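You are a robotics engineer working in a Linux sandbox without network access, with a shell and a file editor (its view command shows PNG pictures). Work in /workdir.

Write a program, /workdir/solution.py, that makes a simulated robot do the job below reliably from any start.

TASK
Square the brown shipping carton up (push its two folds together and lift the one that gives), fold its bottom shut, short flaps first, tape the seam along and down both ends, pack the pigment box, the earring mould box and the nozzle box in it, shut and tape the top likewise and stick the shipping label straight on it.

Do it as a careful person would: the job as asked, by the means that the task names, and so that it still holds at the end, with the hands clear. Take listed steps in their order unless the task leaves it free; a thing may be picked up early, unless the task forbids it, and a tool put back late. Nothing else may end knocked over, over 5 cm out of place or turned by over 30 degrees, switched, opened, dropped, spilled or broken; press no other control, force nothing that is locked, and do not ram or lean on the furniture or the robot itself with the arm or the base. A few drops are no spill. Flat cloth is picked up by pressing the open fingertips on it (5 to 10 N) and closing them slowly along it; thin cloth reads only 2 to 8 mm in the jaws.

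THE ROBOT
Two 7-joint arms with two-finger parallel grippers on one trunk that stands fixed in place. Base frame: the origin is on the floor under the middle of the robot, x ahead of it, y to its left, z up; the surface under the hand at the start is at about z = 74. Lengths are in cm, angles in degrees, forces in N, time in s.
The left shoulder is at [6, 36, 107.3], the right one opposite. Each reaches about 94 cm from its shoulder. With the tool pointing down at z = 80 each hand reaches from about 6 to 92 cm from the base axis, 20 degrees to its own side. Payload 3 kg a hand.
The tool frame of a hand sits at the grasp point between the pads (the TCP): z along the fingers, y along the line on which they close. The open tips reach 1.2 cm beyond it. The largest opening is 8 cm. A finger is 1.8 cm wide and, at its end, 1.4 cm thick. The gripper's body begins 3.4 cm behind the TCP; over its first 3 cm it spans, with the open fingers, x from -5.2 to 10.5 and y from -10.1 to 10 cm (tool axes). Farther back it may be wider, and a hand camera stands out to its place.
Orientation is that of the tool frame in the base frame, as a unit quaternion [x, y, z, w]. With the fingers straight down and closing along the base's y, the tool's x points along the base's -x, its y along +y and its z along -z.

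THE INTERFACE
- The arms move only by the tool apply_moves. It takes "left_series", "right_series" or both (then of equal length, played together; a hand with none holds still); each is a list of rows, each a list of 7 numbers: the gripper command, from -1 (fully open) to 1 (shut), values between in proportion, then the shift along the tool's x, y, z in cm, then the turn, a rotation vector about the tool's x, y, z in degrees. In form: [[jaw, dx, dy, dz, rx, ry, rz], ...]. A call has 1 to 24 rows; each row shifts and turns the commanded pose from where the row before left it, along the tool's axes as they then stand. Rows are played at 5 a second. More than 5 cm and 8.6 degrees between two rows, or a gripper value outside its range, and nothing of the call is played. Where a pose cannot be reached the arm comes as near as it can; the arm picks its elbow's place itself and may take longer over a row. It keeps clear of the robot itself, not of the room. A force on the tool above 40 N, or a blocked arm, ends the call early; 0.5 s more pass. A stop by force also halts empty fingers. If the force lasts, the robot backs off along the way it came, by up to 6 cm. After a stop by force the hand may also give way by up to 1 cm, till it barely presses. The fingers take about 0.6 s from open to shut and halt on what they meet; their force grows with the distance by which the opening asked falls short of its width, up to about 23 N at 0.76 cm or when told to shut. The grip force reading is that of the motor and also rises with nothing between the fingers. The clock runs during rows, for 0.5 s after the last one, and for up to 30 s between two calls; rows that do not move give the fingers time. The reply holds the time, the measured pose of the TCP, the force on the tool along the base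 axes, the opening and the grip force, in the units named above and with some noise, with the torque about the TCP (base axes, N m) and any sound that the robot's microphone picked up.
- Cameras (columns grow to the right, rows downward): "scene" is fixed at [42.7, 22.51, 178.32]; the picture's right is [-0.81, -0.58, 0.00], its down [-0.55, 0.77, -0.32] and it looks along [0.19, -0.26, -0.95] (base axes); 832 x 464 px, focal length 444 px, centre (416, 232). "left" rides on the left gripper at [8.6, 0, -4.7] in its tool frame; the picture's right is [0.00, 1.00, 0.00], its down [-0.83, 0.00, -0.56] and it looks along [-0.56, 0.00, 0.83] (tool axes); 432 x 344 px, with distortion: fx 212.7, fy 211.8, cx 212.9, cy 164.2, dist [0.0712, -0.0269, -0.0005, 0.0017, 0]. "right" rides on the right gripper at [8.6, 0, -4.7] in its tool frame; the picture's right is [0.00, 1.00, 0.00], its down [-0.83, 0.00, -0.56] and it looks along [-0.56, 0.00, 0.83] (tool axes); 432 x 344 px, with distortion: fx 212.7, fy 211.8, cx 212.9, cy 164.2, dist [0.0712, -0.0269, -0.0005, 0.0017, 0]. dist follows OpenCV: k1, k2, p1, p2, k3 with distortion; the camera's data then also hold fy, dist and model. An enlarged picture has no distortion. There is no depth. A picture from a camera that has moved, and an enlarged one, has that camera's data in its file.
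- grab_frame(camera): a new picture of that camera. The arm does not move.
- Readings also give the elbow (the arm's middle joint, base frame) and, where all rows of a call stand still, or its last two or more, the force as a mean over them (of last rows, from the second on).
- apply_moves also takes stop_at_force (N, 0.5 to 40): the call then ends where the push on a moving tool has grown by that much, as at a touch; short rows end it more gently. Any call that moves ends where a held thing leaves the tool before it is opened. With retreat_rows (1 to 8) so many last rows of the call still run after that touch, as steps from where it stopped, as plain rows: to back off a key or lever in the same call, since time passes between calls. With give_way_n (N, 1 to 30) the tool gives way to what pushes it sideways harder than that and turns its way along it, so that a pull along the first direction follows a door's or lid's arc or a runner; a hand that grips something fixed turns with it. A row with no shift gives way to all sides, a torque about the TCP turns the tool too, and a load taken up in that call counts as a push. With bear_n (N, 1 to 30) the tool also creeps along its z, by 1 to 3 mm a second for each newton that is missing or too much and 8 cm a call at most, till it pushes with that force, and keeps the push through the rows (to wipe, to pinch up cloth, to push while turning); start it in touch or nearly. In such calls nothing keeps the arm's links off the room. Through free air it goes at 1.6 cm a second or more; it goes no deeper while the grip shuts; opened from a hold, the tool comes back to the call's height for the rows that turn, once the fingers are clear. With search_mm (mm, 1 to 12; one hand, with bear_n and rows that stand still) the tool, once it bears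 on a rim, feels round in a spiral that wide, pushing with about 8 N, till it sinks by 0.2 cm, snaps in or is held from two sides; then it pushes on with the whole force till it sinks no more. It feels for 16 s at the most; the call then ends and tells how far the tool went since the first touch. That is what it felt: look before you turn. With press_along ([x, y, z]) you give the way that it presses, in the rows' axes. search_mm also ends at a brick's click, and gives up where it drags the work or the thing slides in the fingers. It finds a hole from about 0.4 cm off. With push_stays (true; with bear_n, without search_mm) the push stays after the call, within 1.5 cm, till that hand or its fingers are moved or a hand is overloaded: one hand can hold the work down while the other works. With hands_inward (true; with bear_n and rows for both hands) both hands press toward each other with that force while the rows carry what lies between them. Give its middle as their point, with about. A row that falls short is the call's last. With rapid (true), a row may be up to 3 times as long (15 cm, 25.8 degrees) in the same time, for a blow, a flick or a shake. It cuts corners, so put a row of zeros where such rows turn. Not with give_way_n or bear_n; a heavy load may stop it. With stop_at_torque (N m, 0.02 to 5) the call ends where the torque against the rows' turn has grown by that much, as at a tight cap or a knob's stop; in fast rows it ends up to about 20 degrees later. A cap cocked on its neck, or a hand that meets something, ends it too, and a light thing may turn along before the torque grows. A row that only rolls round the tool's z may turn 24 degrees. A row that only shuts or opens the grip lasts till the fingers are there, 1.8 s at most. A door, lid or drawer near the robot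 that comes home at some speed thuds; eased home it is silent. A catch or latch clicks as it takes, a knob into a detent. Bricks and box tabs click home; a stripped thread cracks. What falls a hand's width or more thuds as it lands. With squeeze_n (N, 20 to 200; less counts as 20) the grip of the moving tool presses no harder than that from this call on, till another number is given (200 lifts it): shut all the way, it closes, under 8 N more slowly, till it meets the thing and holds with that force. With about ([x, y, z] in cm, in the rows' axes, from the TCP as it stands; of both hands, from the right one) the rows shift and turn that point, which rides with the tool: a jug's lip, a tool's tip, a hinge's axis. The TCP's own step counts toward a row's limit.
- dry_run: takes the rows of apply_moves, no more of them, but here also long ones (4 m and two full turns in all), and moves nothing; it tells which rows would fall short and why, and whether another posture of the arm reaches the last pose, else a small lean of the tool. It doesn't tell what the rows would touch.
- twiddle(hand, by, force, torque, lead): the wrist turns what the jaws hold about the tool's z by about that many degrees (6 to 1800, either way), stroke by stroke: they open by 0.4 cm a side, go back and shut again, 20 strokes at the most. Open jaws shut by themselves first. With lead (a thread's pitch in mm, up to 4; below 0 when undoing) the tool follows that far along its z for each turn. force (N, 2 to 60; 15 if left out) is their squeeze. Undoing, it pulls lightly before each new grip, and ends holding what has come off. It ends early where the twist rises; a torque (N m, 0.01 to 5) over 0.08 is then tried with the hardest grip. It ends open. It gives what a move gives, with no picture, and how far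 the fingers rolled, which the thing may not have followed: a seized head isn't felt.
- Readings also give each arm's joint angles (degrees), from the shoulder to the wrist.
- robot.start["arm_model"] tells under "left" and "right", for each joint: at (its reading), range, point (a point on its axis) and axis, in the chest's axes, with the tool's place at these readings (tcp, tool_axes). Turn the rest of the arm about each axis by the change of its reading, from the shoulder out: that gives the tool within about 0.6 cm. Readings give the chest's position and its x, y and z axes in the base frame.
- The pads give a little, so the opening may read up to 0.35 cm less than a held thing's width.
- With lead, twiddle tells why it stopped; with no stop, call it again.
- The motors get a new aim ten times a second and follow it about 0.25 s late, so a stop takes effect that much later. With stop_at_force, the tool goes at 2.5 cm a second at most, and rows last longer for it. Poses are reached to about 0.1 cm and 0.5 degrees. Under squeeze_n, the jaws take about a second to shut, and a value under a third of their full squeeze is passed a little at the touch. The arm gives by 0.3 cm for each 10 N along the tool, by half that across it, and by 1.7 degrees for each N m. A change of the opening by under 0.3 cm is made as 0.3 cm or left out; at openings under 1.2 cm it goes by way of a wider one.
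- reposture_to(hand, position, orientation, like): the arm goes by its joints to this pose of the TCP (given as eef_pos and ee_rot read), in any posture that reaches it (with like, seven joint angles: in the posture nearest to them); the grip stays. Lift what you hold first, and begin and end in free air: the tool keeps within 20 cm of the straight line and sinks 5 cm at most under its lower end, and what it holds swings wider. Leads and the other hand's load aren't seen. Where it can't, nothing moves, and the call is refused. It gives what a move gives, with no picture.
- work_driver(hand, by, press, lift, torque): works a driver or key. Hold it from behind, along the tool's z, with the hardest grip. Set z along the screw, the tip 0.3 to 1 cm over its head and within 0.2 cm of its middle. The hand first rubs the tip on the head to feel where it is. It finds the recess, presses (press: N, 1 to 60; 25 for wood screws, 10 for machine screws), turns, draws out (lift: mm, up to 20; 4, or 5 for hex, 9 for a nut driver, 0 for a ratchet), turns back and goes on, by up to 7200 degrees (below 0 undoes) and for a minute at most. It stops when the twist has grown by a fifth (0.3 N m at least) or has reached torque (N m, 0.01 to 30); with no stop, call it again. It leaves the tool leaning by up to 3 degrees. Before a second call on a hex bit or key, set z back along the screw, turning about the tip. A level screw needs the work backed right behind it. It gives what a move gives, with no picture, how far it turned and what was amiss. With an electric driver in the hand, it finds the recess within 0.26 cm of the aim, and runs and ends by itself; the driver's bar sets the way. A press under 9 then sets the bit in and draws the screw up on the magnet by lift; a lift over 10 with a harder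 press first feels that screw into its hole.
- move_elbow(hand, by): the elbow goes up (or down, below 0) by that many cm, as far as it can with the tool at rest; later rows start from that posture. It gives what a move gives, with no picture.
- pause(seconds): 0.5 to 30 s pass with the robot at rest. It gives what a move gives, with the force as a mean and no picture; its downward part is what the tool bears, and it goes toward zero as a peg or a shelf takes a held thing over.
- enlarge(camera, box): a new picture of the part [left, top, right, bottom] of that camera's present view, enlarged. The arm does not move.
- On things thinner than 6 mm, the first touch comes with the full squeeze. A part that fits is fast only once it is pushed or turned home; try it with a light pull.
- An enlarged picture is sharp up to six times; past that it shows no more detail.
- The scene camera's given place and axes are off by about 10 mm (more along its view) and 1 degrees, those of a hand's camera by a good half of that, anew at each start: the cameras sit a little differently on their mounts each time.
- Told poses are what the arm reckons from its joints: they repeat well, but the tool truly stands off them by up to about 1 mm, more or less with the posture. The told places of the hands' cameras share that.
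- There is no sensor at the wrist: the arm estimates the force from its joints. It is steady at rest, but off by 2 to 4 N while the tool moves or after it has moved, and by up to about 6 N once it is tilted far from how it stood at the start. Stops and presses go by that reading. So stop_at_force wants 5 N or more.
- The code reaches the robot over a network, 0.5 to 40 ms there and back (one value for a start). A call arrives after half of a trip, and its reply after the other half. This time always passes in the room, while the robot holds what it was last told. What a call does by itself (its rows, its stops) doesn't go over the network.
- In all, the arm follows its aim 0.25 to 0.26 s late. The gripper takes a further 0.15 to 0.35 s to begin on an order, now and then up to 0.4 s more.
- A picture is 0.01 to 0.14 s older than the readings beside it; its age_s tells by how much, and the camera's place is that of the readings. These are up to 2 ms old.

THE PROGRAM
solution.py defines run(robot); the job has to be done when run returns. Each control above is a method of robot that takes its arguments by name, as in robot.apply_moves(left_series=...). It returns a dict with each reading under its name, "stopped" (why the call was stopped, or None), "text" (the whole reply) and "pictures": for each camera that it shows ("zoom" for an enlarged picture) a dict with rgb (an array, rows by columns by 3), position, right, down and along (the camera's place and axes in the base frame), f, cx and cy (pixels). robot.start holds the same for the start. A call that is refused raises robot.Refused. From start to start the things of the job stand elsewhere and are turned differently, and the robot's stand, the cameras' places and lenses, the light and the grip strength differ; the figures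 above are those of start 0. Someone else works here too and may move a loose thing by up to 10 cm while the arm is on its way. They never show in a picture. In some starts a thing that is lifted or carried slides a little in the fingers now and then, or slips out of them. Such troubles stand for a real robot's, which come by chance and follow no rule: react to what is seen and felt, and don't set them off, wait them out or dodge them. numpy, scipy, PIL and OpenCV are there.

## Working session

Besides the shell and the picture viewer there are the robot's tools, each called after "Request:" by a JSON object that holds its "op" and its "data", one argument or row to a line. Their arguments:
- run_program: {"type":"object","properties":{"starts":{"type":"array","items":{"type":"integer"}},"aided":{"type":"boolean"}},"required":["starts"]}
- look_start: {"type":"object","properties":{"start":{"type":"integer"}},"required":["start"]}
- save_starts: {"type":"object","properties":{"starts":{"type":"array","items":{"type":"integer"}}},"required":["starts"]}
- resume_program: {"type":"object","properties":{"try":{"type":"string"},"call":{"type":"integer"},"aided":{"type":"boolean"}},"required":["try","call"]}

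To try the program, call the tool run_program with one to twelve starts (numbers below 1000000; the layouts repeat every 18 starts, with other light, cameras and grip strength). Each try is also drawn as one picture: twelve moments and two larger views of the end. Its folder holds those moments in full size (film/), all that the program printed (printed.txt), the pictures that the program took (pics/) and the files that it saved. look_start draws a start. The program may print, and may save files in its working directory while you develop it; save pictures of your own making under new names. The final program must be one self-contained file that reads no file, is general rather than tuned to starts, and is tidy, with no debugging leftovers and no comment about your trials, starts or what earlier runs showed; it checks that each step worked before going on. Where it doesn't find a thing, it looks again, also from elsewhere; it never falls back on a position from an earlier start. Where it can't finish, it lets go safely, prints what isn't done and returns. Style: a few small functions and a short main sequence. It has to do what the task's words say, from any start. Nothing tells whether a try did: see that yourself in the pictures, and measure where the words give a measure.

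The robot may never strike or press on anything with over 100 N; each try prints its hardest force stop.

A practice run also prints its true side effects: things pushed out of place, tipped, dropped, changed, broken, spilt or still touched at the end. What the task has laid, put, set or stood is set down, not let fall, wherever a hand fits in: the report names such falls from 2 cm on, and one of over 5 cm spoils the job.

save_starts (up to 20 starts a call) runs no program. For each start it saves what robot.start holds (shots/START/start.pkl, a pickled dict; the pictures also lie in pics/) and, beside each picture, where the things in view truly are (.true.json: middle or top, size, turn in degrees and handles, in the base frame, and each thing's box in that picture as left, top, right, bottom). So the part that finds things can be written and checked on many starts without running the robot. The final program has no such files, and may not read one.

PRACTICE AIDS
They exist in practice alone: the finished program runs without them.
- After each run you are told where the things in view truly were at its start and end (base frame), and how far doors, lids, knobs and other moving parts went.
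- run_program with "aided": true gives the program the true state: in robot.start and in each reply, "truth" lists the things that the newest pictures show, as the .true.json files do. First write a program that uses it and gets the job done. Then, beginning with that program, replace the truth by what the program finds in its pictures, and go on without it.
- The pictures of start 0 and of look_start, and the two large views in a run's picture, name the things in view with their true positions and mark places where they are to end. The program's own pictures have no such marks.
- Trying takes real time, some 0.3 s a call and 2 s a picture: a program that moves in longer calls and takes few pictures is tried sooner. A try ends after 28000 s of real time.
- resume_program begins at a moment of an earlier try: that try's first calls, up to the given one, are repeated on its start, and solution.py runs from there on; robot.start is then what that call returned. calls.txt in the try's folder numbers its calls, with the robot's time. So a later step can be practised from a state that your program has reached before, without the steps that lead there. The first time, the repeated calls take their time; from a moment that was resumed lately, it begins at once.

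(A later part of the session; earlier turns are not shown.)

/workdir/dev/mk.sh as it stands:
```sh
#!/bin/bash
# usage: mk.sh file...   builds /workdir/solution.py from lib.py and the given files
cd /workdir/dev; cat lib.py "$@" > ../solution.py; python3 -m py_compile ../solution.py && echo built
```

```bash
cd /workdir && ls src dev && wc -l src/*.py && cat src/mk.sh && cat src/10_geometry.py src/20_motion.py
```

```text
dev:
W.pkl
c1.py
e1.py
e10.py
e11.py
e12.py
e13.py
e14.py
e15.py
e16.py
e17.py
e18.py
e19.py
e2.py
e20.py
e21.py
e22.py
e23.py
e24.py
e25.py
e3.py
e4.py
e5.py
e6.py
e7.py
e8.py
e9.py
ed.py
f1.py
fake.py
from.sh
g1.py
gunlib.py
hook.py
ikstudy.py
kin.py
l1.py
lay2.py
layouts.py
lays.py
lib.py
log.txt
mk.sh
mont.py
p1.py
plan.py
st2.py
st3.py
st4.py
st5.py
steps.py
t1.py
tf.py
tg.py
tg2.py
tk.py
tl.py
tl2.py
tl3.py
tl4.py
tl5.py
tl6.py
tl7.py
tp.py
tq.py
tv.py
tv2.py
tv3.py
tv4.py
v1.py
vt.py
wall.py
x1.py

src:
10_geometry.py
20_motion.py
30_vision.py
40_bench.py
50_steps.py
60_tape.py
70_pack.py
90_main.py
mk.sh
  142 src/10_geometry.py
  124 src/20_motion.py
  239 src/30_vision.py
   84 src/40_bench.py
  242 src/50_steps.py
  137 src/60_tape.py
  161 src/70_pack.py
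   48 src/90_main.py
 1177 total
#!/bin/bash
# mk.sh            : final build
# mk.sh 'python'   : dev build with hooks and that line appended
cd /workdir/src; cat [0-9]*.py > ../solution.py
if [ $# -gt 0 ]; then cat ../dev/hook.py >> ../solution.py; echo "$1" >> ../solution.py; fi
python3 -m py_compile ../solution.py && wc -l ../solution.py; python3 -m pyflakes ../solution.py 2>/dev/null | grep -v "unused\|redefinition" | head
"""Squares up, folds, tapes, packs and labels a shipping carton with two arms.

Lengths are in cm and angles in degrees. The scene camera tells roughly where things are; the
hand cameras, calibrated on the flat carton, measure them by fitting models to their outlines.
"""
import contextlib
import itertools
import re
from collections import namedtuple

import cv2
import numpy as np
from scipy.spatial import cKDTree
from scipy.spatial.transform import Rotation

X, Y, Z = np.eye(3)
TABLE = 74.0
HANDS = ('left', 'right')
CAMERAS = (*HANDS, 'scene')
SIDE = {'left': 1, 'right': -1}
SHOULDER = {'left': np.array([6, 36, 107.3]), 'right': np.array([6, -36, 107.3])}
CAMERA = np.array([8.6, 0, -4.7])       # in the tool frame, as are the next two
TIP = np.array([0, 0, 1.2])
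TIP_EDGE = np.array([-0.9, 0, 1.2])
SAFE = TABLE + 33                       # hands travel at this height
TRIES = 6

LONG, SHORT, FLAP, CARD = 20.0, 14.0, 7.1, 0.36
HALF_WALL = 5.05                        # of a long wall; the short ones are one card lower at each end
FLAPS = {'skew': 3, 'right': 4, 'far': 5, 'left': 6, 'near': 7}     # where these angles stand in the carton's place
CLAMPING = {'left': [30, 40, 0, 110, 120, 60], 'right': [0, 45, 0, 100, 70, 95]}    # joints, hands facing each other
TIPPING = (245, 335)                    # the hands' roll before and after they tip the carton up
HANDLE = np.array([-4.2, -1.77, 2.9])   # where the tape gun is gripped, in its own frame
ROLLER = np.array([14.15, -5.05, 2.9])
DEEPEST = 7.0                           # a hand's TCP gets no nearer than this to the table inside the carton
LABEL = (9.5, 6)
BOXES = {'pigment box': ('yellow', (9, 4.5, 3.5)), 'earring mould box': ('teal', (8.5, 4.8, 3)),
         'nozzle box': ('red', (7, 4, 2.8))}

Pose = namedtuple('Pose', 'at axes gap')


class Trouble(Exception):
    """A step did not go as planned."""


def require(condition, complaint):
    if not condition:
        raise Trouble(complaint)


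# ---------------------------------------------------------------------------------- geometry

def sin(angle):
    return np.sin(np.radians(angle))


def cos(angle):
    return np.cos(np.radians(angle))


def unit(vector):
    return vector / max(np.linalg.norm(vector), 1e-9)


def heading(angle):
    return np.array([cos(angle), sin(angle), 0])


def bearing(vector):
    return np.degrees(np.arctan2(vector[1], vector[0]))


def turned(vector):
    """The rotation matrix of a rotation vector."""
    return Rotation.from_rotvec(vector, degrees=True).as_matrix()


def turn_of(matrix):
    return Rotation.from_matrix(matrix).as_rotvec(degrees=True)


def frame(z, x):
    z = unit(z)
    x = unit(x - z * (x @ z))
    return np.column_stack([x, np.cross(z, x), z])


def leaning(side, angle=0):
    """Tool axes pointing down, with the camera on the given side and the wrist leaning that way."""
    return frame(-cos(angle) * Z - sin(angle) * side, side)


def touching(point, axes, gap, tip=TIP):
    return Pose(point - axes @ tip, axes, gap)


def shifted(pose, by):
    return pose._replace(at=pose.at + by)


def block(low, high, origin=np.zeros(3), axes=np.eye(3)):
    return origin + np.array(list(itertools.product(*zip(low, high)))) @ np.array(axes)


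def disc(x, y, radius, low, high):
    return np.array([[x, y, z] + radius * heading(a) for z in (low, high) for a in range(0, 360, 15)])


def arm_spheres(hand, pose):
    """Centres and radii of spheres round the hand and forearm, and the wrist's distance from the shoulder."""
    parts = [(0, side * (pose.gap / 2 + 0.7), z, 1.0) for side in (1, -1) for z in (0.3, -1, -2.3)]
    parts += [(0, y, z, 2.5) for y in (-7.8, -4, 0, 4, 7.8) for z in (-5.8, -8.5)]
    parts += [(9, 0, -6.9, 2.5), (5, 0, -9, 2), (-4, 0, -6.4, 2.2)] + [(0, 0, z, 5.2) for z in (-14, -19, -24)]
    parts = np.array(parts)
    wrist = pose.at - 20.7 * pose.axes[:, 2]
    wrist = wrist + 8.8 * frame(pose.axes[:, 2], SHOULDER[hand] - wrist)[:, 0]
    stretch = np.linalg.norm(SHOULDER[hand] - wrist)
    up, _, back = frame(SHOULDER[hand] - wrist, Z).T
    bend = np.arccos(min(1, (stretch ** 2 + 39.3 ** 2 - 32.7 ** 2) / (2 * 39.3 * stretch)))
    forearm = wrist + np.outer([0, 7, 14, 21, 28], np.cos(bend) * back + np.sin(bend) * up)
    return np.vstack([pose.at + parts[:, :3] @ pose.axes.T, forearm]), np.r_[parts[:, 3], [6] * 5], stretch


def point_cloud(solids):
    return cKDTree(np.vstack([np.linspace(a, b, 13) for solid in solids
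                              for a, b in itertools.combinations(solid[::max(1, len(solid) // 16)], 2)]))


def margin(cloud, **poses):
    """The least room that these poses (hand=list) leave to the cloud and to the limit of the arm's reach."""
    least = np.inf
    for hand in poses:
        for pose in poses[hand]:
            centres, radii, stretch = arm_spheres(hand, pose)
            least = min(least, 71.2 - stretch, np.min(cloud.query(centres)[0] - radii))
    return least


def choose(options, room, enough=1.0):
    """The first option that has enough room, or else the roomiest."""
    return max(options, key=lambda option: min(room(option), enough))

# ------------------------------------------------------------------------------------ motion

def blend(hand, first, last):
    """Tool axes as a function of the part of the way, never twisting through the wrist's dead zone."""
    if max(first[2, 2], last[2, 2]) > -0.6:
        return lambda part: first @ turned(part * turn_of(first.T @ last))

    def attitude(axes):
        lean = unit(np.cross(-Z, axes[:, 2])) * np.degrees(np.arccos(min(1, -axes[2, 2])))
        least = -95 if hand == 'left' else 72
        return lean + Z * ((bearing(turned(-lean) @ axes[:, 0]) - least) % 360 + least)

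    def axes_at(part, start=attitude(first), end=attitude(last)):
        now = start + part * (end - start)
        return turned(now * [1, 1, 0]) @ leaning(heading(now[2]))
    return axes_at


class Arms:
    """Moves the hands through poses in the base frame and keeps the latest readings."""

    def __init__(self, robot):
        self.robot, self.readings, self.sounds = robot, robot.start, []
        self.aim = {hand: self.pose(hand) for hand in HANDS}

    def pose(self, hand):
        axes = Rotation.from_quat(self.readings[hand + '_ee_rot']).as_matrix()
        return Pose(np.array(self.readings[hand + '_eef_pos']), axes, self.readings[hand + '_finger_gap'])

    def force(self, hand):
        return np.array(self.readings[hand + '_ft_force'])

    def settle(self, *hands):
        """Take the measured pose as the one from which the next rows count."""
        for hand in hands:
            self.aim[hand] = self.pose(hand)._replace(gap=self.aim[hand].gap)

    def note(self, reply):
        self.readings = reply
        for line in re.findall('heard: (.*)', reply['text']):
            self.sounds += re.findall(r'\w+', line)

    def wait(self, seconds):
        self.note(self.robot.pause(seconds=seconds))

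    def move(self, step=4.0, hold=0, left=None, right=None, **options):
        """Lead the hands in step through their poses; tells whether a touch (stop_at_force) ended it."""
        ways = {hand: [self.aim[hand]] + ([way] if isinstance(way, Pose) else list(way))
                for hand, way in zip(HANDS, (left, right)) if way is not None}
        paths = {hand: [] for hand in ways}
        for i in range(1, max(map(len, ways.values()))):
            legs = {hand: (way[min(i - 1, len(way) - 1)], way[min(i, len(way) - 1)]) for hand, way in ways.items()}
            axes = {hand: blend(hand, a.axes, b.axes) for hand, (a, b) in legs.items()}
            swing = max(np.linalg.norm(turn_of(at(part).T @ at(part + 0.1)))
                        for at in axes.values() for part in (0, 0.45, 0.9)) * 10
            length = max(np.linalg.norm(b.at - a.at) for a, b in legs.values())
            count = max(1, int(np.ceil(max(length / step, swing / 7.5) - 1e-6)))
            for hand, (a, b) in legs.items():
                paths[hand] += [Pose(a.at + part * (b.at - a.at), axes[hand](part), b.gap)
                                for part in np.arange(1, count + 1) / count]
        paths = {hand: path + path[-1:] * hold for hand, path in paths.items()}
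        return any(self.play({hand: path[i:i + 24] for hand, path in paths.items()}, options)
                   for i in range(0, max(map(len, paths.values())), 24))

    def play(self, paths, options):
        series = {}
        for hand, path in paths.items():
            series[hand + '_series'] = [
                [float(np.clip(1 - b.gap / 4, -1, 1)), *map(float, a.axes.T @ (b.at - a.at)),
                 *map(float, turn_of(a.axes.T @ b.axes))] for a, b in zip([self.aim[hand]] + path, path)]
        self.note(self.robot.apply_moves(**series, **options))
        self.aim.update({hand: path[-1] for hand, path in paths.items()})
        stopped = self.readings['stopped']
        short = [hand for hand in paths if hand + ' hand out of reach' in self.readings['text']]
        misses = [np.linalg.norm(self.pose(hand).at - self.aim[hand].at) for hand in short]
        self.settle(*(paths if stopped else short))
        require(max(misses, default=0) < 1, 'a hand could not get where it had to')
        require(not stopped or 'stop_at_force' in options, f'a move was stopped: {stopped}')
        return bool(stopped)

    def grip(self, hand, gap, **options):
        self.move(**{hand: self.aim[hand]._replace(gap=gap)}, hold=4, **options)
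        return self.pose(hand).gap

    def rise(self, *hands):
        low = {hand: shifted(self.aim[hand], Z * (SAFE - self.aim[hand].at[2]))
               for hand in hands if self.aim[hand].at[2] < SAFE - 3}
        if low:
            self.move(**low)

    def travel(self, **goals):
        """Go up, across and down to these poses."""
        self.rise(*goals)
        self.move(hold=1, **{hand: [shifted(pose, Z * max(0, SAFE - pose.at[2])), pose] for hand, pose in goals.items()})
        self.settle(*goals)

    def reposture(self, hand, pose, like):
        """Go by the joints to a pose in free air, in the posture nearest to these angles."""
        require(self.pose(hand).at[2] > SAFE - 10, f'the {hand} hand does not come free')
        self.note(self.robot.reposture_to(hand=hand, position=pose.at.tolist(), like=like,
                                          orientation=Rotation.from_matrix(pose.axes).as_quat().tolist()))
        self.settle(hand)

    def retire(self, **goals):
        """Travel to poses in free air and take the usual posture there, with the elbow up."""
        for _ in range(8):
            with contextlib.suppress(Trouble):
                self.travel(**goals)
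            if all(self.pose(hand).at[2] > SAFE - 10 for hand in goals):
                break
        for hand, pose in goals.items():
            self.reposture(hand, pose, [0, 0, 0, 130, 0, 50, -45])


def both(pairs):
    """A list of (left, right) poses as the arguments of Arms.move."""
    return dict(zip(HANDS, map(list, zip(*pairs))))


def viewpoint(target, side, distance, slope):
    """The pose from which a hand's camera looks down at the target from that side."""
    return touching(target + distance * (cos(slope) * side + sin(slope) * Z), leaning(side, 56 - slope), 8, CAMERA)
```

```bash
cd /workdir && cat src/30_vision.py src/40_bench.py
```

```text
# ------------------------------------------------------------------------------------ vision

HUES = {'card': (32, 11, 0.24), 'yellow': (48, 11, 0.4), 'teal': (185, 28, 0.3),   # hue, its range, least saturation
        'red': (4, 14, 0.42), 'warm': (16, 26, 0.5)}


class View:
    """A picture without distortion or colour cast, its camera, and the part that the robot hides."""

    def __init__(self, picture, error, spheres):
        self.raw = np.array(picture['position']), np.column_stack([picture[key] for key in ('right', 'down', 'along')])
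        self.focal = np.array([picture['f'], picture.get('fy', picture['f'])])
        self.middle = np.array([picture['cx'], picture['cy']])
        self.error, self.tints = error, {}
        lens = np.array([[self.focal[0], 0, self.middle[0]], [0, self.focal[1], self.middle[1]], [0, 0, 1]])
        image = np.dstack([picture['rgb'] / 255, np.ones(picture['rgb'].shape[:2])]).astype(np.float32)
        image = cv2.undistort(image, lens, np.array(picture.get('dist', np.zeros(5)), float))
        rgb, self.known = image[..., :3], image[..., 3] > 0.99
        rows, columns = np.indices(self.known.shape)
        rays = np.dstack([(columns - self.middle[0]) / self.focal[0], (rows - self.middle[1]) / self.focal[1], rows * 0 + 1])
        rays /= np.linalg.norm(rays, axis=2, keepdims=True)
        for centre, radius in zip(self.local(spheres[0]), spheres[1] + 0.4):
            if np.linalg.norm(centre) > radius + 3:
                self.known &= rays @ centre < np.sqrt(centre @ centre - radius ** 2)
        grey = rgb[self.known & (rgb.min(2) > 0.8 * rgb.max(2)) & (rgb.min(2) > 0.25) & (rgb.max(2) < 0.98)]
        white = np.median(grey, 0) if len(grey) > 500 else np.full(3, 0.6)
        self.rgb = (rgb / white).astype(np.float32)

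    def eye(self, error=None):
        """The camera's place and axes, given the error of its mount (a shift and a turn)."""
        error = self.error if error is None else error
        return self.raw[0] + self.raw[1] @ error[:3], self.raw[1] @ turned(error[3:])

    def local(self, points, error=None):
        place, axes = self.eye(error)
        return (points - place) @ axes

    def project(self, points, error=None):
        local = self.local(points, error)
        return local[..., :2] / np.maximum(local[..., 2:], 1) * self.focal + self.middle

    def sample(self, colour, pixels):
        """How far each of these pixels has the colour (0 to 1), or NaN where that can't be seen."""
        if colour not in self.tints:
            hue, saturation, value = np.moveaxis(cv2.cvtColor(self.rgb, cv2.COLOR_RGB2HSV), 2, 0)
            if colour in HUES:
                middle, span, least = HUES[colour]
                tint = np.clip((saturation * value / (value + 0.05) - least) / 0.16 + 0.5, 0, 1)
                tint *= np.clip((span - abs((hue - middle + 180) % 360 - 180)) / 5, 0, 1)
            else:
                tint = np.clip((value - 0.55) / 0.4, 0, 1) * (saturation < 0.25)
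                tint = tint if colour == 'white' else np.clip((0.65 - value) / 0.2, 0, 1)
            self.tints[colour] = np.where(self.known, tint, np.nan).astype(np.float32)
        return cv2.remap(self.tints[colour], pixels.astype(np.float32), None, cv2.INTER_LINEAR,
                         borderMode=cv2.BORDER_CONSTANT, borderValue=np.nan)


class Thing:
    """A model made of convex parts. Its place is x, y and yaw, followed by the angles of its joints."""

    def __init__(self, name, colour, parts, place=(58, 0, 0), other_ways=()):
        self.name, self.colour, self.parts, self.place = name, colour, parts, np.array(place, float)
        self.other_ways = [parts, *other_ways] if other_ways else []

    @property
    def at(self):
        return np.array([*self.place[:2], TABLE])

    @property
    def axes(self):
        return turned(self.place[2] * Z).T

    def solids(self, place=None):
        x, y, yaw, *joints = self.place if place is None else place
        axes = turned(yaw * Z).T
        return [part @ axes + [x, y, TABLE] for part in self.parts(*joints)]


def outline(shapes):
    """Points on the outline of a union of convex shapes, as weights of their corners, and the normals there."""
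    corners, hulls, weights, normals, first = np.vstack(shapes), [], [], [], 0
    for shape in shapes:
        hull = first + cv2.convexHull(shape.astype(np.float32), returnPoints=False)[:, 0]
        first += len(shape)
        sides = corners[np.roll(hull, -1)] - corners[hull]
        outward = np.array([unit(side[::-1] * [1, -1]) for side in sides])
        hulls.append((outward, np.sum(outward * corners[hull], 1)))
        for a, b, side, normal in zip(hull, np.roll(hull, -1), sides, outward):
            count = min(int(np.linalg.norm(side) / 4 + 0.5), 60)
            parts = np.zeros((count, len(corners)))
            parts[:, b] = (np.arange(count) + 0.5) / max(count, 1)
            parts[:, a] = 1 - parts[:, b]
            weights.append(parts)
            normals.append(np.tile(normal, (count, 1)))
    weights, normals = np.vstack(weights), np.vstack(normals)
    beyond = [weights @ corners + away * normals for away in (0.5, 3)]
    free = np.all([np.max(points @ outward.T - limits, 1) > 0 for outward, limits in hulls for points in beyond], 0)
    return weights[free], normals[free]


def edge_offsets(view, colour, points, normals, reach):
    """How far along each normal the colour ends (NaN where it doesn't), and which points can be seen at all."""
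    steps = np.arange(-reach - 2, reach + 3)
    profile = view.sample(colour, points[:, None] + steps[:, None] * normals[:, None])
    drop = np.nan_to_num(profile[:, :-4] + profile[:, 1:-3] - profile[:, 3:-1] - profile[:, 4:]) / 2
    best = np.argmax(np.where(drop > 0.5, drop - 0.4 * abs(steps[2:-2]) / reach, -1), 1)
    around = np.take_along_axis(profile, best[:, None] + np.arange(5), 1)
    level = (around - around[:, 4:]) / np.maximum(around[:, :1] - around[:, 4:], 0.3)
    offsets = steps[best] + np.clip(level, 0, 1).sum(1) - 0.5
    found = np.take_along_axis(drop, best[:, None], 1)[:, 0] > 0.5
    return np.where(found, offsets, np.nan), np.isfinite(profile[:, reach:reach + 5]).all(1)


def fit(views, colour, shapes, start, spread):
    """Adjust parameters until shapes(parameters, view) has the outline seen; gives them and the part that fits."""
    values, spread = np.array(start, float), np.array(spread, float)
    for reach in (18, 14, 10, 7, 4, 3, 3):
        slopes, misses = [np.zeros((0, len(values)))], [np.zeros(0)]
        for view in views:
            drawn = shapes(values, view)
            corners, (weights, normals) = np.vstack(drawn), outline(drawn)
            if len(weights):
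                offsets, visible = edge_offsets(view, colour, weights @ corners, normals, reach)
                moves = [np.vstack(shapes(values + nudge, view)) - corners for nudge in np.diag(spread / 100)]
                slopes.append(100 * np.transpose([np.sum(weights @ move * normals, 1) for move in moves])[visible])
                misses.append(offsets[visible])
        slopes, misses = np.vstack(slopes), np.concatenate(misses)
        quality = np.sum(abs(misses) < 1.5) / max(len(misses), 25)
        slopes, misses = slopes[np.isfinite(misses)], misses[np.isfinite(misses)]
        change = np.zeros(len(values))
        for scale in np.geomspace(reach, max(0.8, reach / 5), 6):
            weighted = slopes.T / (1 + ((misses - slopes @ change) / scale) ** 2) ** 2
            change = np.linalg.solve(weighted @ slopes + 4 * np.eye(len(values)),
                                     weighted @ misses - 4 * (values - start) / spread)
        values = values + change * spread
    return values, quality


def search(thing, views, guess, within, turns):
    """The place near the guess where the thing's outline best frames its colour."""
    cell, level = 0.5, np.mean(np.vstack(thing.solids())[:, 2])
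    half = int((within + 30) / cell)
    steps = cell * np.stack(np.meshgrid(*[np.arange(-half, half + 1)] * 2), -1)
    plane = np.dstack([steps + guess[:2], np.full(steps.shape[:2], level)])
    seen = [np.nan_to_num(view.sample(thing.colour, view.project(plane)), nan=0.2) for view in views]
    best, best_score = guess, 0
    for turn in turns:
        place, scores = guess + turn * np.eye(len(guess))[2], 0
        for view, image in zip(views, seen):
            eye, inside = view.eye()[0], np.zeros((141, 141), np.uint8)
            for solid in thing.solids(place):
                shadow = eye + (solid - eye) * (eye[2] - level) / np.maximum(eye[2] - solid[:, 2:], 1)
                cv2.fillConvexPoly(inside, cv2.convexHull(np.int32((shadow[:, :2] - guess[:2]) / cell + 70.5)), 1)
            ring = cv2.dilate(inside, np.ones((9, 9))) - inside
            scores += cv2.filter2D(image, -1, inside / inside.sum() - ring / max(ring.sum(), 1)) / len(views)
        scores[np.linalg.norm(steps, axis=2) > within] = 0
        if scores.max() > best_score:
            best, best_score = place, scores.max()
            best[:2] += steps[np.unravel_index(scores.argmax(), scores.shape)]
    return best


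def best_fit(thing, views, expected=None, within=13, turns=range(-42, 43, 7)):
    """The thing's place, near where it was or is expected, and the part of its outline that fits there."""
    def shapes(place, view):
        return [view.project(solid) for solid in thing.solids(place)]
    starts = [thing.place] if expected is None else [expected, thing.place]
    starts += [search(thing, views, search(thing, views, start, within, turns), 4, (-4, 0, 4)) for start in starts]
    spread = [3, 3, 10] + [15] * (len(thing.place) - 3)
    return max((fit(views, thing.colour, shapes, start, spread) for start in starts), key=lambda pair: pair[1])


def locate(thing, views, **limits):
    """Measure the thing anew, which may have come to lie another way; tells whether it was found."""
    fits = {thing.parts: best_fit(thing, views, **limits)}
    if fits[thing.parts][1] < 0.7:
        fits.update({parts: best_fit(Thing('', thing.colour, parts, thing.place), views, **limits) for parts in thing.other_ways})
    parts = max(fits, key=lambda parts: fits[parts][1] + 0.1 * (parts is thing.parts))
    if fits[parts][1] > 0.5:
        thing.parts, thing.place = parts, fits[parts][0]
    return fits[parts][1] > 0.5


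def mount_errors(carton, views):
    """The error of each camera's mount, from views (camera: list) of the flat carton."""
    first = {view: 3 + 6 * number for number, camera in enumerate(views) for view in views[camera]}

    def shapes(values, view):
        return [view.project(solid, values[first[view]:][:6]) for solid in carton.solids([*values[:3], *carton.place[3:]])]
    values, quality = fit(first, 'card', shapes, np.r_[carton.place[:3], np.zeros(18)], [3, 3, 5] + [1] * 12 + [2] * 6)
    require(quality > 0.85, 'the views of the flat carton disagree')
    carton.place[:3] = values[:3]
    return dict(zip(views, values[3:].reshape(3, 6)))


# -------------------------------------------------------------------------------- the things

def tube(skew, flaps, other_end):
    """The carton's panels about its middle. Flaps (right, far, left, near) stand at 0 and are shut at 90."""
    ends = np.array([[-1, -1], [1, -1], [1, 1], [-1, 1]]) @ np.array([LONG / 2 * X, SHORT / 2 * heading(skew)])
    panels = []
    for start, end, flap, half in zip(ends, np.roll(ends, -1, 0), flaps, [HALF_WALL, HALF_WALL - CARD] * 2):
        width, along = np.linalg.norm(end - start), unit(end - start)
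        out = np.cross(along, Z)
        panels.append(block((0, 0, -half), (width, CARD, half), start, (along, out, Z)))
        for up, angle in ((Z, flap), (-Z, other_end)):
            axes = along, cos(angle) * up - sin(angle) * out, sin(angle) * up + cos(angle) * out
            panels.append(block((0.3, 0, -CARD / 2), (width - 0.3, FLAP, CARD / 2), start + CARD / 2 * out + half * up, axes))
    return panels


def lying_carton(skew):
    """About the middle of the wall that it lies on, with x toward the fold that lifts."""
    middle = [SHORT / 2 * cos(skew), 0, CARD + SHORT / 2 * sin(skew)]
    return [panel @ np.array([X, Z, -Y]) + middle for panel in tube(skew, [0] * 4, 0)]


def carton_on_flaps(skew, *flaps):
    return [panel + (HALF_WALL + 7.05) * Z for panel in tube(skew, flaps, 0)]


def carton_on_bottom(skew, *flaps):
    return [panel + (HALF_WALL + CARD / 2) * Z for panel in tube(skew, flaps, 90)]


def gun_handle(front):
    section = [(y * wide, z * high) for wide, high in ((1.05, 1.05), (0.65, 1.45)) for y in (1, -1) for z in (1, -1)]
    return np.array([[x, HANDLE[1] + y, HANDLE[2] + z] for x in (-15.15, front) for y, z in section])


def tape_gun():
    """The red handle and hub of the gun, lying on its side with its nose along x."""
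    return [gun_handle(-2.2), disc(3.7, 0.88, 3.65, 5.3, 5.5)]


def cuboid(length, width, top, bottom=0):
    return lambda: [block((-length / 2, -width / 2, bottom), (length / 2, width / 2, top))]



class Bench:
    """The arms, the things on the table and the ways to look at them."""

    def __init__(self, robot):
        self.robot, self.arms = robot, Arms(robot)
        self.errors = {camera: np.zeros(6) for camera in CAMERAS}
        self.gun = Thing('tape gun', 'red', tape_gun)
        self.carton = Thing('carton', 'card', lying_carton, (58, 0, -90, 2))
        self.feeder = Thing('label feeder', 'dark', cuboid(11.8, 10.5, 7.5))
        self.boxes = [Thing(name, colour, cuboid(length, width, height), other_ways=[cuboid(length, height, width)])
                      for name, (colour, (length, width, height)) in BOXES.items()]
        self.first_middle = self.gun_home = None

    def obstacles(self, *solids, but=None):
        """A point cloud of these solids and of the small things on the table."""
        things = [thing for thing in (self.gun, self.feeder, *self.boxes) if thing is not but]
        head = [self.gun.at + part @ self.gun.axes for part in (disc(3.7, 0.9, 5.4, 0, 5.6), block((8, -6.4, 0), (15.4, -1, 5.8)))]
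        return point_cloud([*head, *solids, *(solid for thing in things for solid in thing.solids())])

    def view(self, camera, thing, arms=HANDS):
        """A new picture without these arms, and without the gun unless that is looked for."""
        reply = self.robot.grab_frame(camera=camera)
        hidden = [] if thing is self.gun else [([self.gun.solids()[1].mean(0)], [6.5])]
        for hand in arms:
            pose, elbow = self.arms.pose(hand), self.arms.readings[hand + '_elbow']
            centres, radii, _ = arm_spheres(hand, pose)
            hidden.append((centres[:-5], radii[:-5]))
            if camera != hand:
                hidden += [(np.linspace(elbow, end, 6), [8] * 6) for end in (centres[-5], SHOULDER[hand])]
        return View(reply['pictures'][camera], self.errors[camera], [np.concatenate(part) for part in zip(*hidden)])

    def look(self, thing, *cameras, **limits):
        return locate(thing, [self.view(camera, thing) for camera in cameras], **limits)

    def confirm(self, thing, *cameras):
        """Measure the thing once more from close by, before it is touched."""
        before = thing.place[:3].copy()
        if not self.look(thing, *cameras):
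            self.find(thing)
            raise Trouble(f'the {thing.name} was out of sight')
        require(np.all(abs(thing.place[:3] - before) < [1.5, 1.5, 10]), f'the {thing.name} has moved')

    def park(self, *hands):
        poses = {hand: Pose(np.array([32, 52 * SIDE[hand], 108]), leaning(-X), 8) for hand in hands}
        away = {hand: pose for hand, pose in poses.items() if np.linalg.norm(self.arms.pose(hand).at - pose.at) > 3}
        if away:
            self.arms.retire(**away)

    def lookout(self, hand, target, turn=0):
        """Go to the steepest view of the target within reach, turned that far from the shoulder's side."""
        side, cloud = bearing(SHOULDER[hand] - target), self.obstacles()
        options = [viewpoint(target, heading(side + part * turn), distance, slope)
                   for part, distance, slope in ((1, 37, 58), (1, 40, 51), (0.7, 43, 45), (0.5, 48, 38))]
        self.arms.travel(**{hand: choose(options, lambda pose: margin(cloud, **{hand: [pose]}), 2)})

    def find(self, thing, within=55):
        """Search the table for the thing, with one camera after the other."""
        self.park(*HANDS)
        for camera in ('scene', 'right', 'left'):
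            if camera in HANDS:
                self.lookout(camera, thing.at)
            found = self.look(thing, camera, within=within, turns=range(-88, 89, 8))
            self.park(*HANDS)
            if found:
                return
        raise Trouble(f'the {thing.name} is not to be seen')

    def stand_back(self, *hands):
        """Take the hands to where they see the carton from its sides."""
        middle = self.carton.at + 10 * Z
        self.arms.retire(**{hand: viewpoint(middle, unit((46 - middle[0]) * X + 30 * SIDE[hand] * Y), 42, 45)
                            for hand in hands})

    def watch(self, **flaps):
        """Measure the carton, whose flaps may now stand at these angles; gives the angles seen."""
        expected = self.carton.place.copy()
        expected[[FLAPS[name] for name in flaps]] = list(flaps.values())
        self.stand_back(*HANDS)
        if not self.look(self.carton, *CAMERAS, expected=expected):
            self.carton.place = expected
            self.find(self.carton, 25)
        return [self.carton.place[FLAPS[name]] for name in flaps]
```

```bash
cd /workdir && cat src/50_steps.py src/60_tape.py
```

```text
# ------------------------------------------------------------------------ setting the carton up

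def survey(bench):
    """Find everything and calibrate the cameras on the flat carton."""
    carton, views = bench.carton, {}
    bench.find(bench.gun)
    bench.find(carton)
    for hand in HANDS:
        views[hand] = []
        for turn in (-60, 0, 60):
            bench.lookout(hand, carton.at + SHORT / 2 * carton.axes[0], turn)
            views[hand].append(bench.view(hand, carton))
        bench.park(hand)
    carton.place = search(carton, views['left'] + views['right'], carton.place, 13, range(-42, 43, 3))
    bench.errors = mount_errors(carton, {**views, 'scene': [bench.view('scene', carton)]})
    bench.first_middle = carton.at + SHORT / 2 * carton.axes[0]
    for thing in (bench.gun, bench.feeder, *bench.boxes):
        bench.find(thing)


def folds(carton, skew, shift, slack=0.0):
    """The left fingertips behind the fold that stays down and the right ones astride the fold that rises."""
    along, ahead, _ = carton.axes
    middle = carton.at + shift * np.clip((skew - 25) / 30, 0, 1) * along
    push = np.interp(skew, [8, 15, 30, 50], [0.7, 0.6, 0.3, 0.25]) - slack
    tilt = np.interp(skew, [15, 25, 52, 62], [6, 3, 3, 13])
    height = np.interp(skew, [15, 25], [0.19, 0.35]) + 1.8 * sin(tilt)

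    def wall(level):
        return ((level - CARD) * cos(skew) - CARD) / sin(max(skew, 1))
    by_tip = push + np.interp(skew, [45, 55], [0, 1]) * wall(height)
    by_body = wall(height + 5.9 * cos(tilt) + 4.3 * sin(tilt)) + 5.9 * sin(tilt) - 4.3 * cos(tilt) + 0.1 - slack
    left = middle + (min(by_tip, by_body) - LONG / 2) * along + height * Z
    rise = CARD + SHORT * sin(skew) + np.interp(skew, [15, 40, 70, 85, 100, 130], [0, 0.1, 0.1, -0.1, -0.1, 0.25])
    right = middle + (LONG / 2 + SHORT * cos(skew) - push) * along + rise * Z
    fork = turned(np.interp(skew, [60, 78], [15, 0]) * ahead) @ leaning(-ahead)
    return touching(left, leaning(-along, tilt), 5.5, TIP_EDGE), touching(right, fork, 3, TIP - 1.5 * Y)


def square_up(bench):
    """Push the folds together, lift the one that gives and bend it past square, so that it stays."""
    arms, carton, cloud = bench.arms, bench.carton, bench.obstacles()
    along, skew = carton.axes[0], carton.place[3] if carton.place[3] > 8 else 2

    def room(shift):
        taken = clamp(carton.at + shift * along + 9.5 * Z, along, LONG / 2 + 1.5, TIPPING[0])
        return margin(cloud, **both([taken] + [folds(carton, angle, shift) for angle in (50, 65, 100)]))
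    shift = choose((12, 10, 8, 6, 4, 2, 0), room) if skew < 25 else 0
    arms.travel(**{hand: shifted(pose, 9 * Z) for hand, pose in zip(HANDS, folds(carton, skew, shift, 1.9))})
    bench.confirm(carton, *CAMERAS)
    arms.move(2, **both([folds(carton, skew, shift, 1.9)]))
    arms.move(0.5, 1, **both(folds(carton, skew, shift, slack) for slack in (1.7, 0)))
    arms.move(0.4, 1, **both(folds(carton, angle, shift) for angle in (skew, 8, 15) if angle >= skew))
    arms.move(1.2, 1, **both(folds(carton, angle, shift) for angle in range(20, 101, 5) if angle >= skew))
    arms.move(3, left=[shifted(arms.aim['left'], up * Z - back * along) for back, up in ((4, 5), (7, 18))])
    arms.move(1.2, right=[folds(carton, angle, shift)[1] for angle in range(105, 136, 5)])
    arms.move(right=shifted(arms.aim['right'], -0.25 * Z))
    arms.wait(6)
    arms.move(1.5, right=[shifted(folds(carton, angle, shift)[1], Z * np.interp(angle, [90, 115, 130], [1.1, 0.3, 0.05]))
                          for angle in range(135, 89, -5)])
    carton.place[:2] += shift * along[:2]
    require(abs(bench.watch(skew=89)[0] - 90) < 7, 'the carton is not square')


def clamp(middle, across, half, roll):
    """Both hands' fingertips on opposite walls, rolled about the line between them."""
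    way, lean = cos(roll) * np.cross(Z, across) - sin(roll) * Z, 14 * sin(roll)
    return [touching(middle - (half + 0.9 * abs(sin(lean))) * inward, frame(cos(lean) * inward + sin(lean) * way, way), 5.5)
            for inward in (across, -across)]


def face_each_other(bench, across, half, roll):
    """Bring the hands to both sides above the carton, in the posture in which they can roll."""
    for hand, pose in zip(HANDS, clamp(bench.carton.at + 32 * Z, across, half + 5, roll)):
        bench.arms.reposture(hand, pose, [*CLAMPING[hand], roll - 240])
    bench.arms.move(**both([clamp(bench.carton.at + 22 * Z, across, half + 3, roll)]))
    bench.confirm(bench.carton, *CAMERAS)


def flip(arms, half, start, end):
    """Clamp the carton, lift it, roll it and set it down; start and end are (middle, across, roll)."""
    def at(part, slack=-0.45, height=None):
        middle, across, roll = (first + part * (last - first) for first, last in zip(start, end))
        middle = middle if height is None else np.array([*middle[:2], TABLE + height])
        return clamp(middle, unit(across), half + slack, roll)
    arms.move(**both([at(0, 1.5)]))
    arms.move(0.6, 2, **both([at(0)]))
    arms.move(2, **both([at(part, height=18) for part in np.linspace(0, 1, 31)] + [at(1, height=end[0][2] - TABLE + 1.5)]))
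    arms.move(0.6, 2, **both([at(1)]))
    arms.move(0.4, **both([at(1, 0.5)]))
    arms.move(**both([at(1, 2), at(1, 4, 30)]))


def work_place(bench):
    """Where and how turned the carton is to stand: clear of the other things and handy for both arms."""
    def facing(spot):
        return min(35, bearing(spot - SHOULDER['right']) + 0.9 * (60 - spot[0]))

    def room(spot):
        far, left = heading(facing(spot)), heading(facing(spot) + 90)
        pairs = [clamp(spot + 2.14 * X + 12 * Z, -Y, LONG / 2 + 2, TIPPING[1]), clamp(spot + 11.4 * Z, -left, SHORT / 2 + 2, 90),
                 clamp(spot + 6.2 * Z, -left, SHORT / 2 + 2, 270), spreaders(spot + 17 * Z, left, 0, 10, 1)]
        return min(cloud.query(spot + 2 * Z)[0] - 13, margin(cloud, **both(pairs)),
                   margin(cloud, left=[touching(spot + 25 * Z - 5 * far, leaning(unit(left - far), 15), 7)]))
    cloud = bench.obstacles()
    spots = [bench.first_middle + [dx, dy, 0] for dx in range(-3, 8) for dy in range(-14, 15, 2)]
    spot = choose(sorted(spots, key=lambda spot: np.linalg.norm(spot[:2] - [59, -16])), room, 1.5)
    return np.array([*spot[:2], facing(spot)])


def stand_on_top_flaps(bench):
    arms, carton, goal = bench.arms, bench.carton, np.array([*work_place(bench)[:2], TABLE])
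    face_each_other(bench, carton.axes[0], LONG / 2, TIPPING[0])
    along, skew = carton.axes[0], carton.place[3]
    middle = carton.at + 9.5 * (Z + cos(skew) * along)
    flip(arms, LONG / 2 + CARD, (middle, along, TIPPING[0]), (goal + 2.14 * X + 12.05 * Z, -Y, TIPPING[1]))
    carton.parts, carton.place = carton_on_flaps, np.array([*goal[:2], 90, skew, 0, 0, 0, 0])
    bench.watch()


def rim(carton):
    """The middle between the hinges of the upper long flaps."""
    return carton.at + (17.15 if carton.parts is carton_on_flaps else 10.28) * Z


def bring(bench, goal):
    """Take the carton by its right or its near flap and slide it to the goal (x, y, yaw)."""
    arms, carton = bench.arms, bench.carton
    side, width = (-90, SHORT) if carton.parts is carton_on_flaps else (180, LONG)
    if np.all(abs(carton.place[:3] - goal) < [1.5, 1.5, 5]):
        return

    def pinch(part, gap, up=0.0):
        x, y, yaw = carton.place[:3] + part * (goal - carton.place[:3])
        point = np.array([x, y, rim(carton)[2] + 5.3 + up]) + (width + CARD) / 2 * heading(yaw + side)
        return Pose(point, leaning(heading(yaw + side - 90)), gap)
    arms.travel(right=pinch(0, 4, 8))
    bench.confirm(carton, *CAMERAS)
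    arms.move(right=pinch(0, 4))
    arms.grip('right', 0, squeeze_n=20)
    arms.move(1.5, 2, right=[pinch(part, 0, 0.3) for part in np.linspace(0, 1, 12)] + [pinch(1, 0)])
    arms.grip('right', 4)
    carton.place[:3] = goal
    bench.watch()
    require(np.all(abs(carton.place[:3] - goal) < [2, 2, 8]), 'the carton did not come along')


def bring_to_work_place(bench):
    bring(bench, work_place(bench))


def turn_over(bench):
    arms, carton, half = bench.arms, bench.carton, SHORT / 2 + CARD
    face_each_other(bench, -carton.axes[1], half, 90)
    flip(arms, half, (carton.at + 11.4 * Z, -carton.axes[1], 90), (carton.at + 6.2 * Z, -carton.axes[1], 270))
    carton.parts, carton.place[4:] = carton_on_bottom, 0
    bench.watch()


# ------------------------------------------------------------------------------ folding flaps

def spreaders(top, left, angle, radius=5.2, back=0.0):
    """Both hands' fingertips on the inner faces of the long flaps, opened outward by the angle."""
    return [touching(top + (SHORT / 2 + radius * sin(angle) - back) * out + radius * cos(angle) * Z, leaning(out, 12), 0,
                     TIP + 0.9 * X) for out in (left, -left)]


def spread_long_flaps(bench):
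    """Bend the long flaps outward, out of the way of the hands."""
    arms, carton = bench.arms, bench.carton
    arms.travel(**dict(zip(HANDS, spreaders(rim(carton), carton.axes[1], 0, 15, -3))))
    bench.confirm(carton, *CAMERAS)
    top, left = rim(carton), carton.axes[1]
    arms.move(3, **both(spreaders(top, left, 0, radius, 1) for radius in (10, 5.2)))
    arms.move(1, **both(spreaders(top, left, angle) for angle in (*range(0, 91, 10), 95)))
    arms.wait(3)
    arms.move(2, **both(spreaders(top, left, angle, back=0.5) for angle in (75, 60, 45, 30, 15)))
    require(max(bench.watch(left=-53, right=-53)) < -35, 'the long flaps did not stay out')


def fold_short_flap(bench, name):
    """Draw the flap over by its free edge and crease it."""
    arms, carton = bench.arms, bench.carton

    def finger(inward, up):
        ahead = (LONG / 2 - inward) * (1 if name == 'far' else -1)
        return touching(rim(carton) + ahead * carton.axes[0] + (up - CARD) * Z, leaning(carton.axes[1]), 0)

    def on_edge(angle, up):
        return finger(7 * sin(angle) - CARD / 2 * cos(angle) - 0.3,
                      7 * cos(angle) + CARD / 2 * sin(angle) * (1 + sin(angle) ** 2) + up)
    arms.travel(right=on_edge(0, 6))
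    bench.confirm(carton, *CAMERAS)
    start = carton.place[FLAPS[name]] if abs(carton.place[FLAPS[name]]) > 8 else 0
    angles = [*np.arange(start + 4, 28, 4), *(angle for angle in (30, 36, 42, 50, 60, 70, 80, 90) if angle > start)]
    arms.move(right=on_edge(start, 0.8))
    arms.move(0.4, 1, right=on_edge(start, -0.15))
    arms.move(1.3, right=[on_edge(angle, np.interp(angle, [10, 60], [-0.2, 0])) for angle in angles] + [finger(6.3, -1.8)])
    arms.wait(5)
    arms.move(2, right=[on_edge(90, 0.3), on_edge(75, 0.5), on_edge(60, 1)])
    require(bench.watch(**{name: 65})[0] > 45, f'the {name} short flap sprang back')


def fold_long_flaps(bench):
    """Push the long flaps over the short ones, which the right hand holds down at first, and crease them."""
    arms, carton = bench.arms, bench.carton
    reached = {hand: carton.place[FLAPS[hand]] - 7 for hand in HANDS}

    def pusher(hand, angle, off):
        out, (ahead, side, lean) = SIDE[hand] * carton.axes[1], (5, 55, 45) if hand == 'left' else (-3, -90, 50)
        axes = leaning(heading(carton.place[2] + side), np.interp(angle, [50, 90], [lean, 30]))
        normal = cos(angle) * out + sin(angle) * Z
        point = rim(carton) + SHORT / 2 * out + 4.8 * (cos(angle) * Z - sin(angle) * out) + ahead * carton.axes[0]
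        return touching(point + (CARD + off + abs(normal @ axes) @ [0.9, 1.2, 0]) * normal, axes, 0)

    def way_in(hand):
        near, out = pusher(hand, reached[hand], 1.5), 4 * SIDE[hand] * carton.axes[1]
        return [shifted(near, out + 14 * Z), shifted(near, out), near]

    def push(hand, last):
        angles, reached[hand] = [*np.arange(reached[hand], last, 10), last], last
        arms.move(1.4, **{hand: [pusher(hand, angle, np.interp(angle, [60, 90], [-0.2, -0.9])) for angle in angles]})

    def holder(up):
        return touching(rim(carton) + up * Z - 3 * carton.axes[1], leaning(-carton.axes[1], 5), 8)
    arms.travel(left=way_in('left')[0], right=holder(12))
    bench.confirm(carton, *CAMERAS)
    arms.move(left=way_in('left')[1:])
    if reached['right'] < 10 and reached['left'] < 38:
        arms.move(right=holder(5))
        arms.move(0.8, 2, right=holder(-0.8))
        push('left', 50)
    arms.move(right=[holder(12), way_in('right')[0]])
    push('left', 90)
    arms.move(right=way_in('right')[1:])
    push('right', 90)
    arms.wait(8)
    arms.move(2, **{hand: [pusher(hand, angle, 0.5) for angle in (80, 60, 40)] + [pusher(hand, 40, 8)] for hand in HANDS})
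    carton.place[[FLAPS['far'], FLAPS['near']]] = 75
    require(min(bench.watch(left=50, right=50)) > 42, 'the long flaps sprang back')


# ------------------------------------------------------------------------------------ taping

def gun_grip(slip=np.zeros(6)):
    """The gun's pose in the tool frame, once it has slipped by this shift and turn."""
    axes = leaning(-X, 17.6).T @ turned(slip[3:])
    return Pose(axes @ (slip[:3] - HANDLE), axes, 0)


def holding(grip, point, place, axes):
    """The hand's pose that brings this point of the gun to the place, with the gun along these axes."""
    tool = axes @ grip.axes.T
    return Pose(place - axes @ point - tool @ grip.at, tool, 0)


def roller_at(carton, grip, ahead, up, tilt):
    """The roller over the seam, measured from the middle of the top, with the gun's nose tilted from straight down."""
    far, left, _ = carton.axes
    nose = sin(tilt) * far - cos(tilt) * Z
    place = rim(carton) + ahead * far + (CARD / 2 + up) * Z
    return holding(grip, ROLLER, place, np.column_stack([nose, np.cross(nose, left), -left]))


def over_gun(gun, grip, up):
    return holding(grip, np.zeros(3), gun.at + up * Z, gun.axes.T)


def take_gun(bench):
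    arms, gun = bench.arms, bench.gun
    bench.find(gun)
    arms.travel(right=over_gun(gun, gun_grip(), 14)._replace(gap=4.5))
    bench.confirm(gun, 'right')
    bench.gun_home = gun.place.copy() if bench.gun_home is None else bench.gun_home
    arms.move(right=over_gun(gun, gun_grip(), 3)._replace(gap=4.5))
    arms.move(1, 1, right=over_gun(gun, gun_grip(), 0)._replace(gap=4.5))
    require(arms.grip('right', 0, squeeze_n=200) > 1.2, 'the gun is not in the fingers')


def lay_gun_down(bench, grip):
    arms, gun = bench.arms, bench.gun
    gun.place = bench.gun_home.copy()
    arms.move(2, right=shifted(arms.aim['right'], 8 * Z))
    bench.park('left')
    arms.move(right=[over_gun(gun, grip, 32), over_gun(gun, grip, 2)])
    arms.move(0.5, 2, right=over_gun(gun, grip, 0))
    arms.grip('right', 4.5)


def measure_grip(bench):
    """How the gun really sits in the right hand, from two views of its handle."""
    hand, views = bench.arms.pose('right'), []
    for turn in (75, 115):
        bench.arms.move(hold=2, left=viewpoint(hand.at + 2 * Z, heading(bench.carton.place[2] + turn), 29, 18))
        views.append(bench.view('left', bench.gun, ['left']))

    def shapes(slip, view):
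        grip = gun_grip(slip)
        return [view.project(hand.at + (grip.at + gun_handle(-4.05) @ grip.axes.T) @ hand.axes.T)]
    slip, quality = fit(views, 'red', shapes, np.zeros(6), [1, 0.02, 0.15, 0.1, 0.5, 0.1])
    require(quality > 0.5, 'the gun is not seen in the hand')
    return gun_grip(slip)


def lay_tape(bench, grip):
    """Roll the tape up the far wall, along the seam and down the near wall, and tear it off.

    The arm gives where the roller presses, so its reading tells where the wall and the top really are.
    """
    arms, carton = bench.arms, bench.carton

    def top(ahead, aside, up):
        return rim(carton) + np.array([ahead, aside, CARD / 2 + up]) @ carton.axes

    def roll(step, *stations):
        arms.move(step, 2, right=[roller_at(carton, grip, *station) for station in stations])
        hand = arms.pose('right')
        return carton.axes @ (hand.at + hand.axes @ (grip.at + grip.axes @ ROLLER) - top(0, 0, 0))

    def on_seam(aside, up):
        return touching(top(-5.2, aside, up), leaning(heading(carton.place[2] + 135), 15), 7.2)

    def on_edge(aside, up):
        return touching(top(0, aside, up), leaning(carton.axes[1], 30), 5.2, TIP + 0.9 * X)
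    arms.move(left=on_seam(12, 14))
    bench.confirm(carton, 'left', 'scene')
    roll(3, (13.5, -4.3, 10))
    arms.settle('right')
    arms.move(left=[on_seam(0, 12), on_seam(0, 6)])
    arms.move(0.7, 2, left=on_seam(0, -0.7))
    arms.sounds.clear()
    carton.place[:2] += (roll(0.5, (10.7, -4.3, 10))[0] - 11.4) * carton.axes[0, :2]
    roll(0.5, (10.7, -4.3, 10), (10.7, -1, 10))
    require('rip' in arms.sounds, 'the tape did not take')
    height = roll(0.5, *[(10.2 + 0.5 * cos(angle), sin(angle) - 0.2, 10) for angle in (0, 30, 60, 90)], (6, 0.8, 10))[2]
    grip = shifted(grip, (height - 1.2) * grip.axes[:, 0])
    arms.move(1, left=on_seam(0, 1))
    arms.move(left=[shifted(on_seam(8, 6), -3 * carton.axes[0]), on_edge(14, 6), on_edge(6.5, 3)])
    arms.move(0.7, 2, left=on_edge(6.5, -0.8))
    roll(1, (3, 0.8, 10), (-3, 0.8, 30), (-9.7, 0.8, 54))
    height = roll(0.3, (-10.5, 0.9, 54), (-11.6, 0.7, 54), (-12.3, 0, 54), (-12.4, -1.5, 54))[2]
    require(height < -1.2, 'the roller is caught on the rim')
    wall = roll(0.3, (-11, -1.5, 54))[0] + 0.5
    roll(0.4, (wall, -1.5, 54), (wall, -3.8, 54))
    require('snap' not in arms.sounds, 'the tape tore too soon')
    for tilt in range(54, 29, -4):
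        if arms.sounds[-1] != 'snap':
            roll(0.4, (wall, -4.6, tilt))
    require('snap' in arms.sounds, 'the tape did not tear off')
    roll(1.5, (-13.5, -4.6, 38), (-16, 0, 30))


def tape_seam(bench):
    arms, grip = bench.arms, gun_grip()
    take_gun(bench)
    try:
        arms.rise('right')
        arms.move(3, 2, right=roller_at(bench.carton, grip, 14, 8, 10))
        grip = measure_grip(bench)
        lay_tape(bench, grip)
    finally:
        with contextlib.suppress(Trouble):
            require(arms.pose('right').gap > 1.2, 'the gun has dropped')
            lay_gun_down(bench, grip)
    require(min(bench.watch(left=89, right=89, far=89, near=89)[:2]) > 65, 'the tape does not hold the flaps')


def put_gun_back(bench):
    """See that the gun lies where it was taken from."""
    def at_home():
        bench.find(bench.gun)
        return np.all(abs(bench.gun.place - bench.gun_home) < [2.5, 2.5, 15])
    if not at_home():
        take_gun(bench)
        lay_gun_down(bench, gun_grip())
        require(at_home(), 'the gun is not in its place')
    bench.gun_home = None
```

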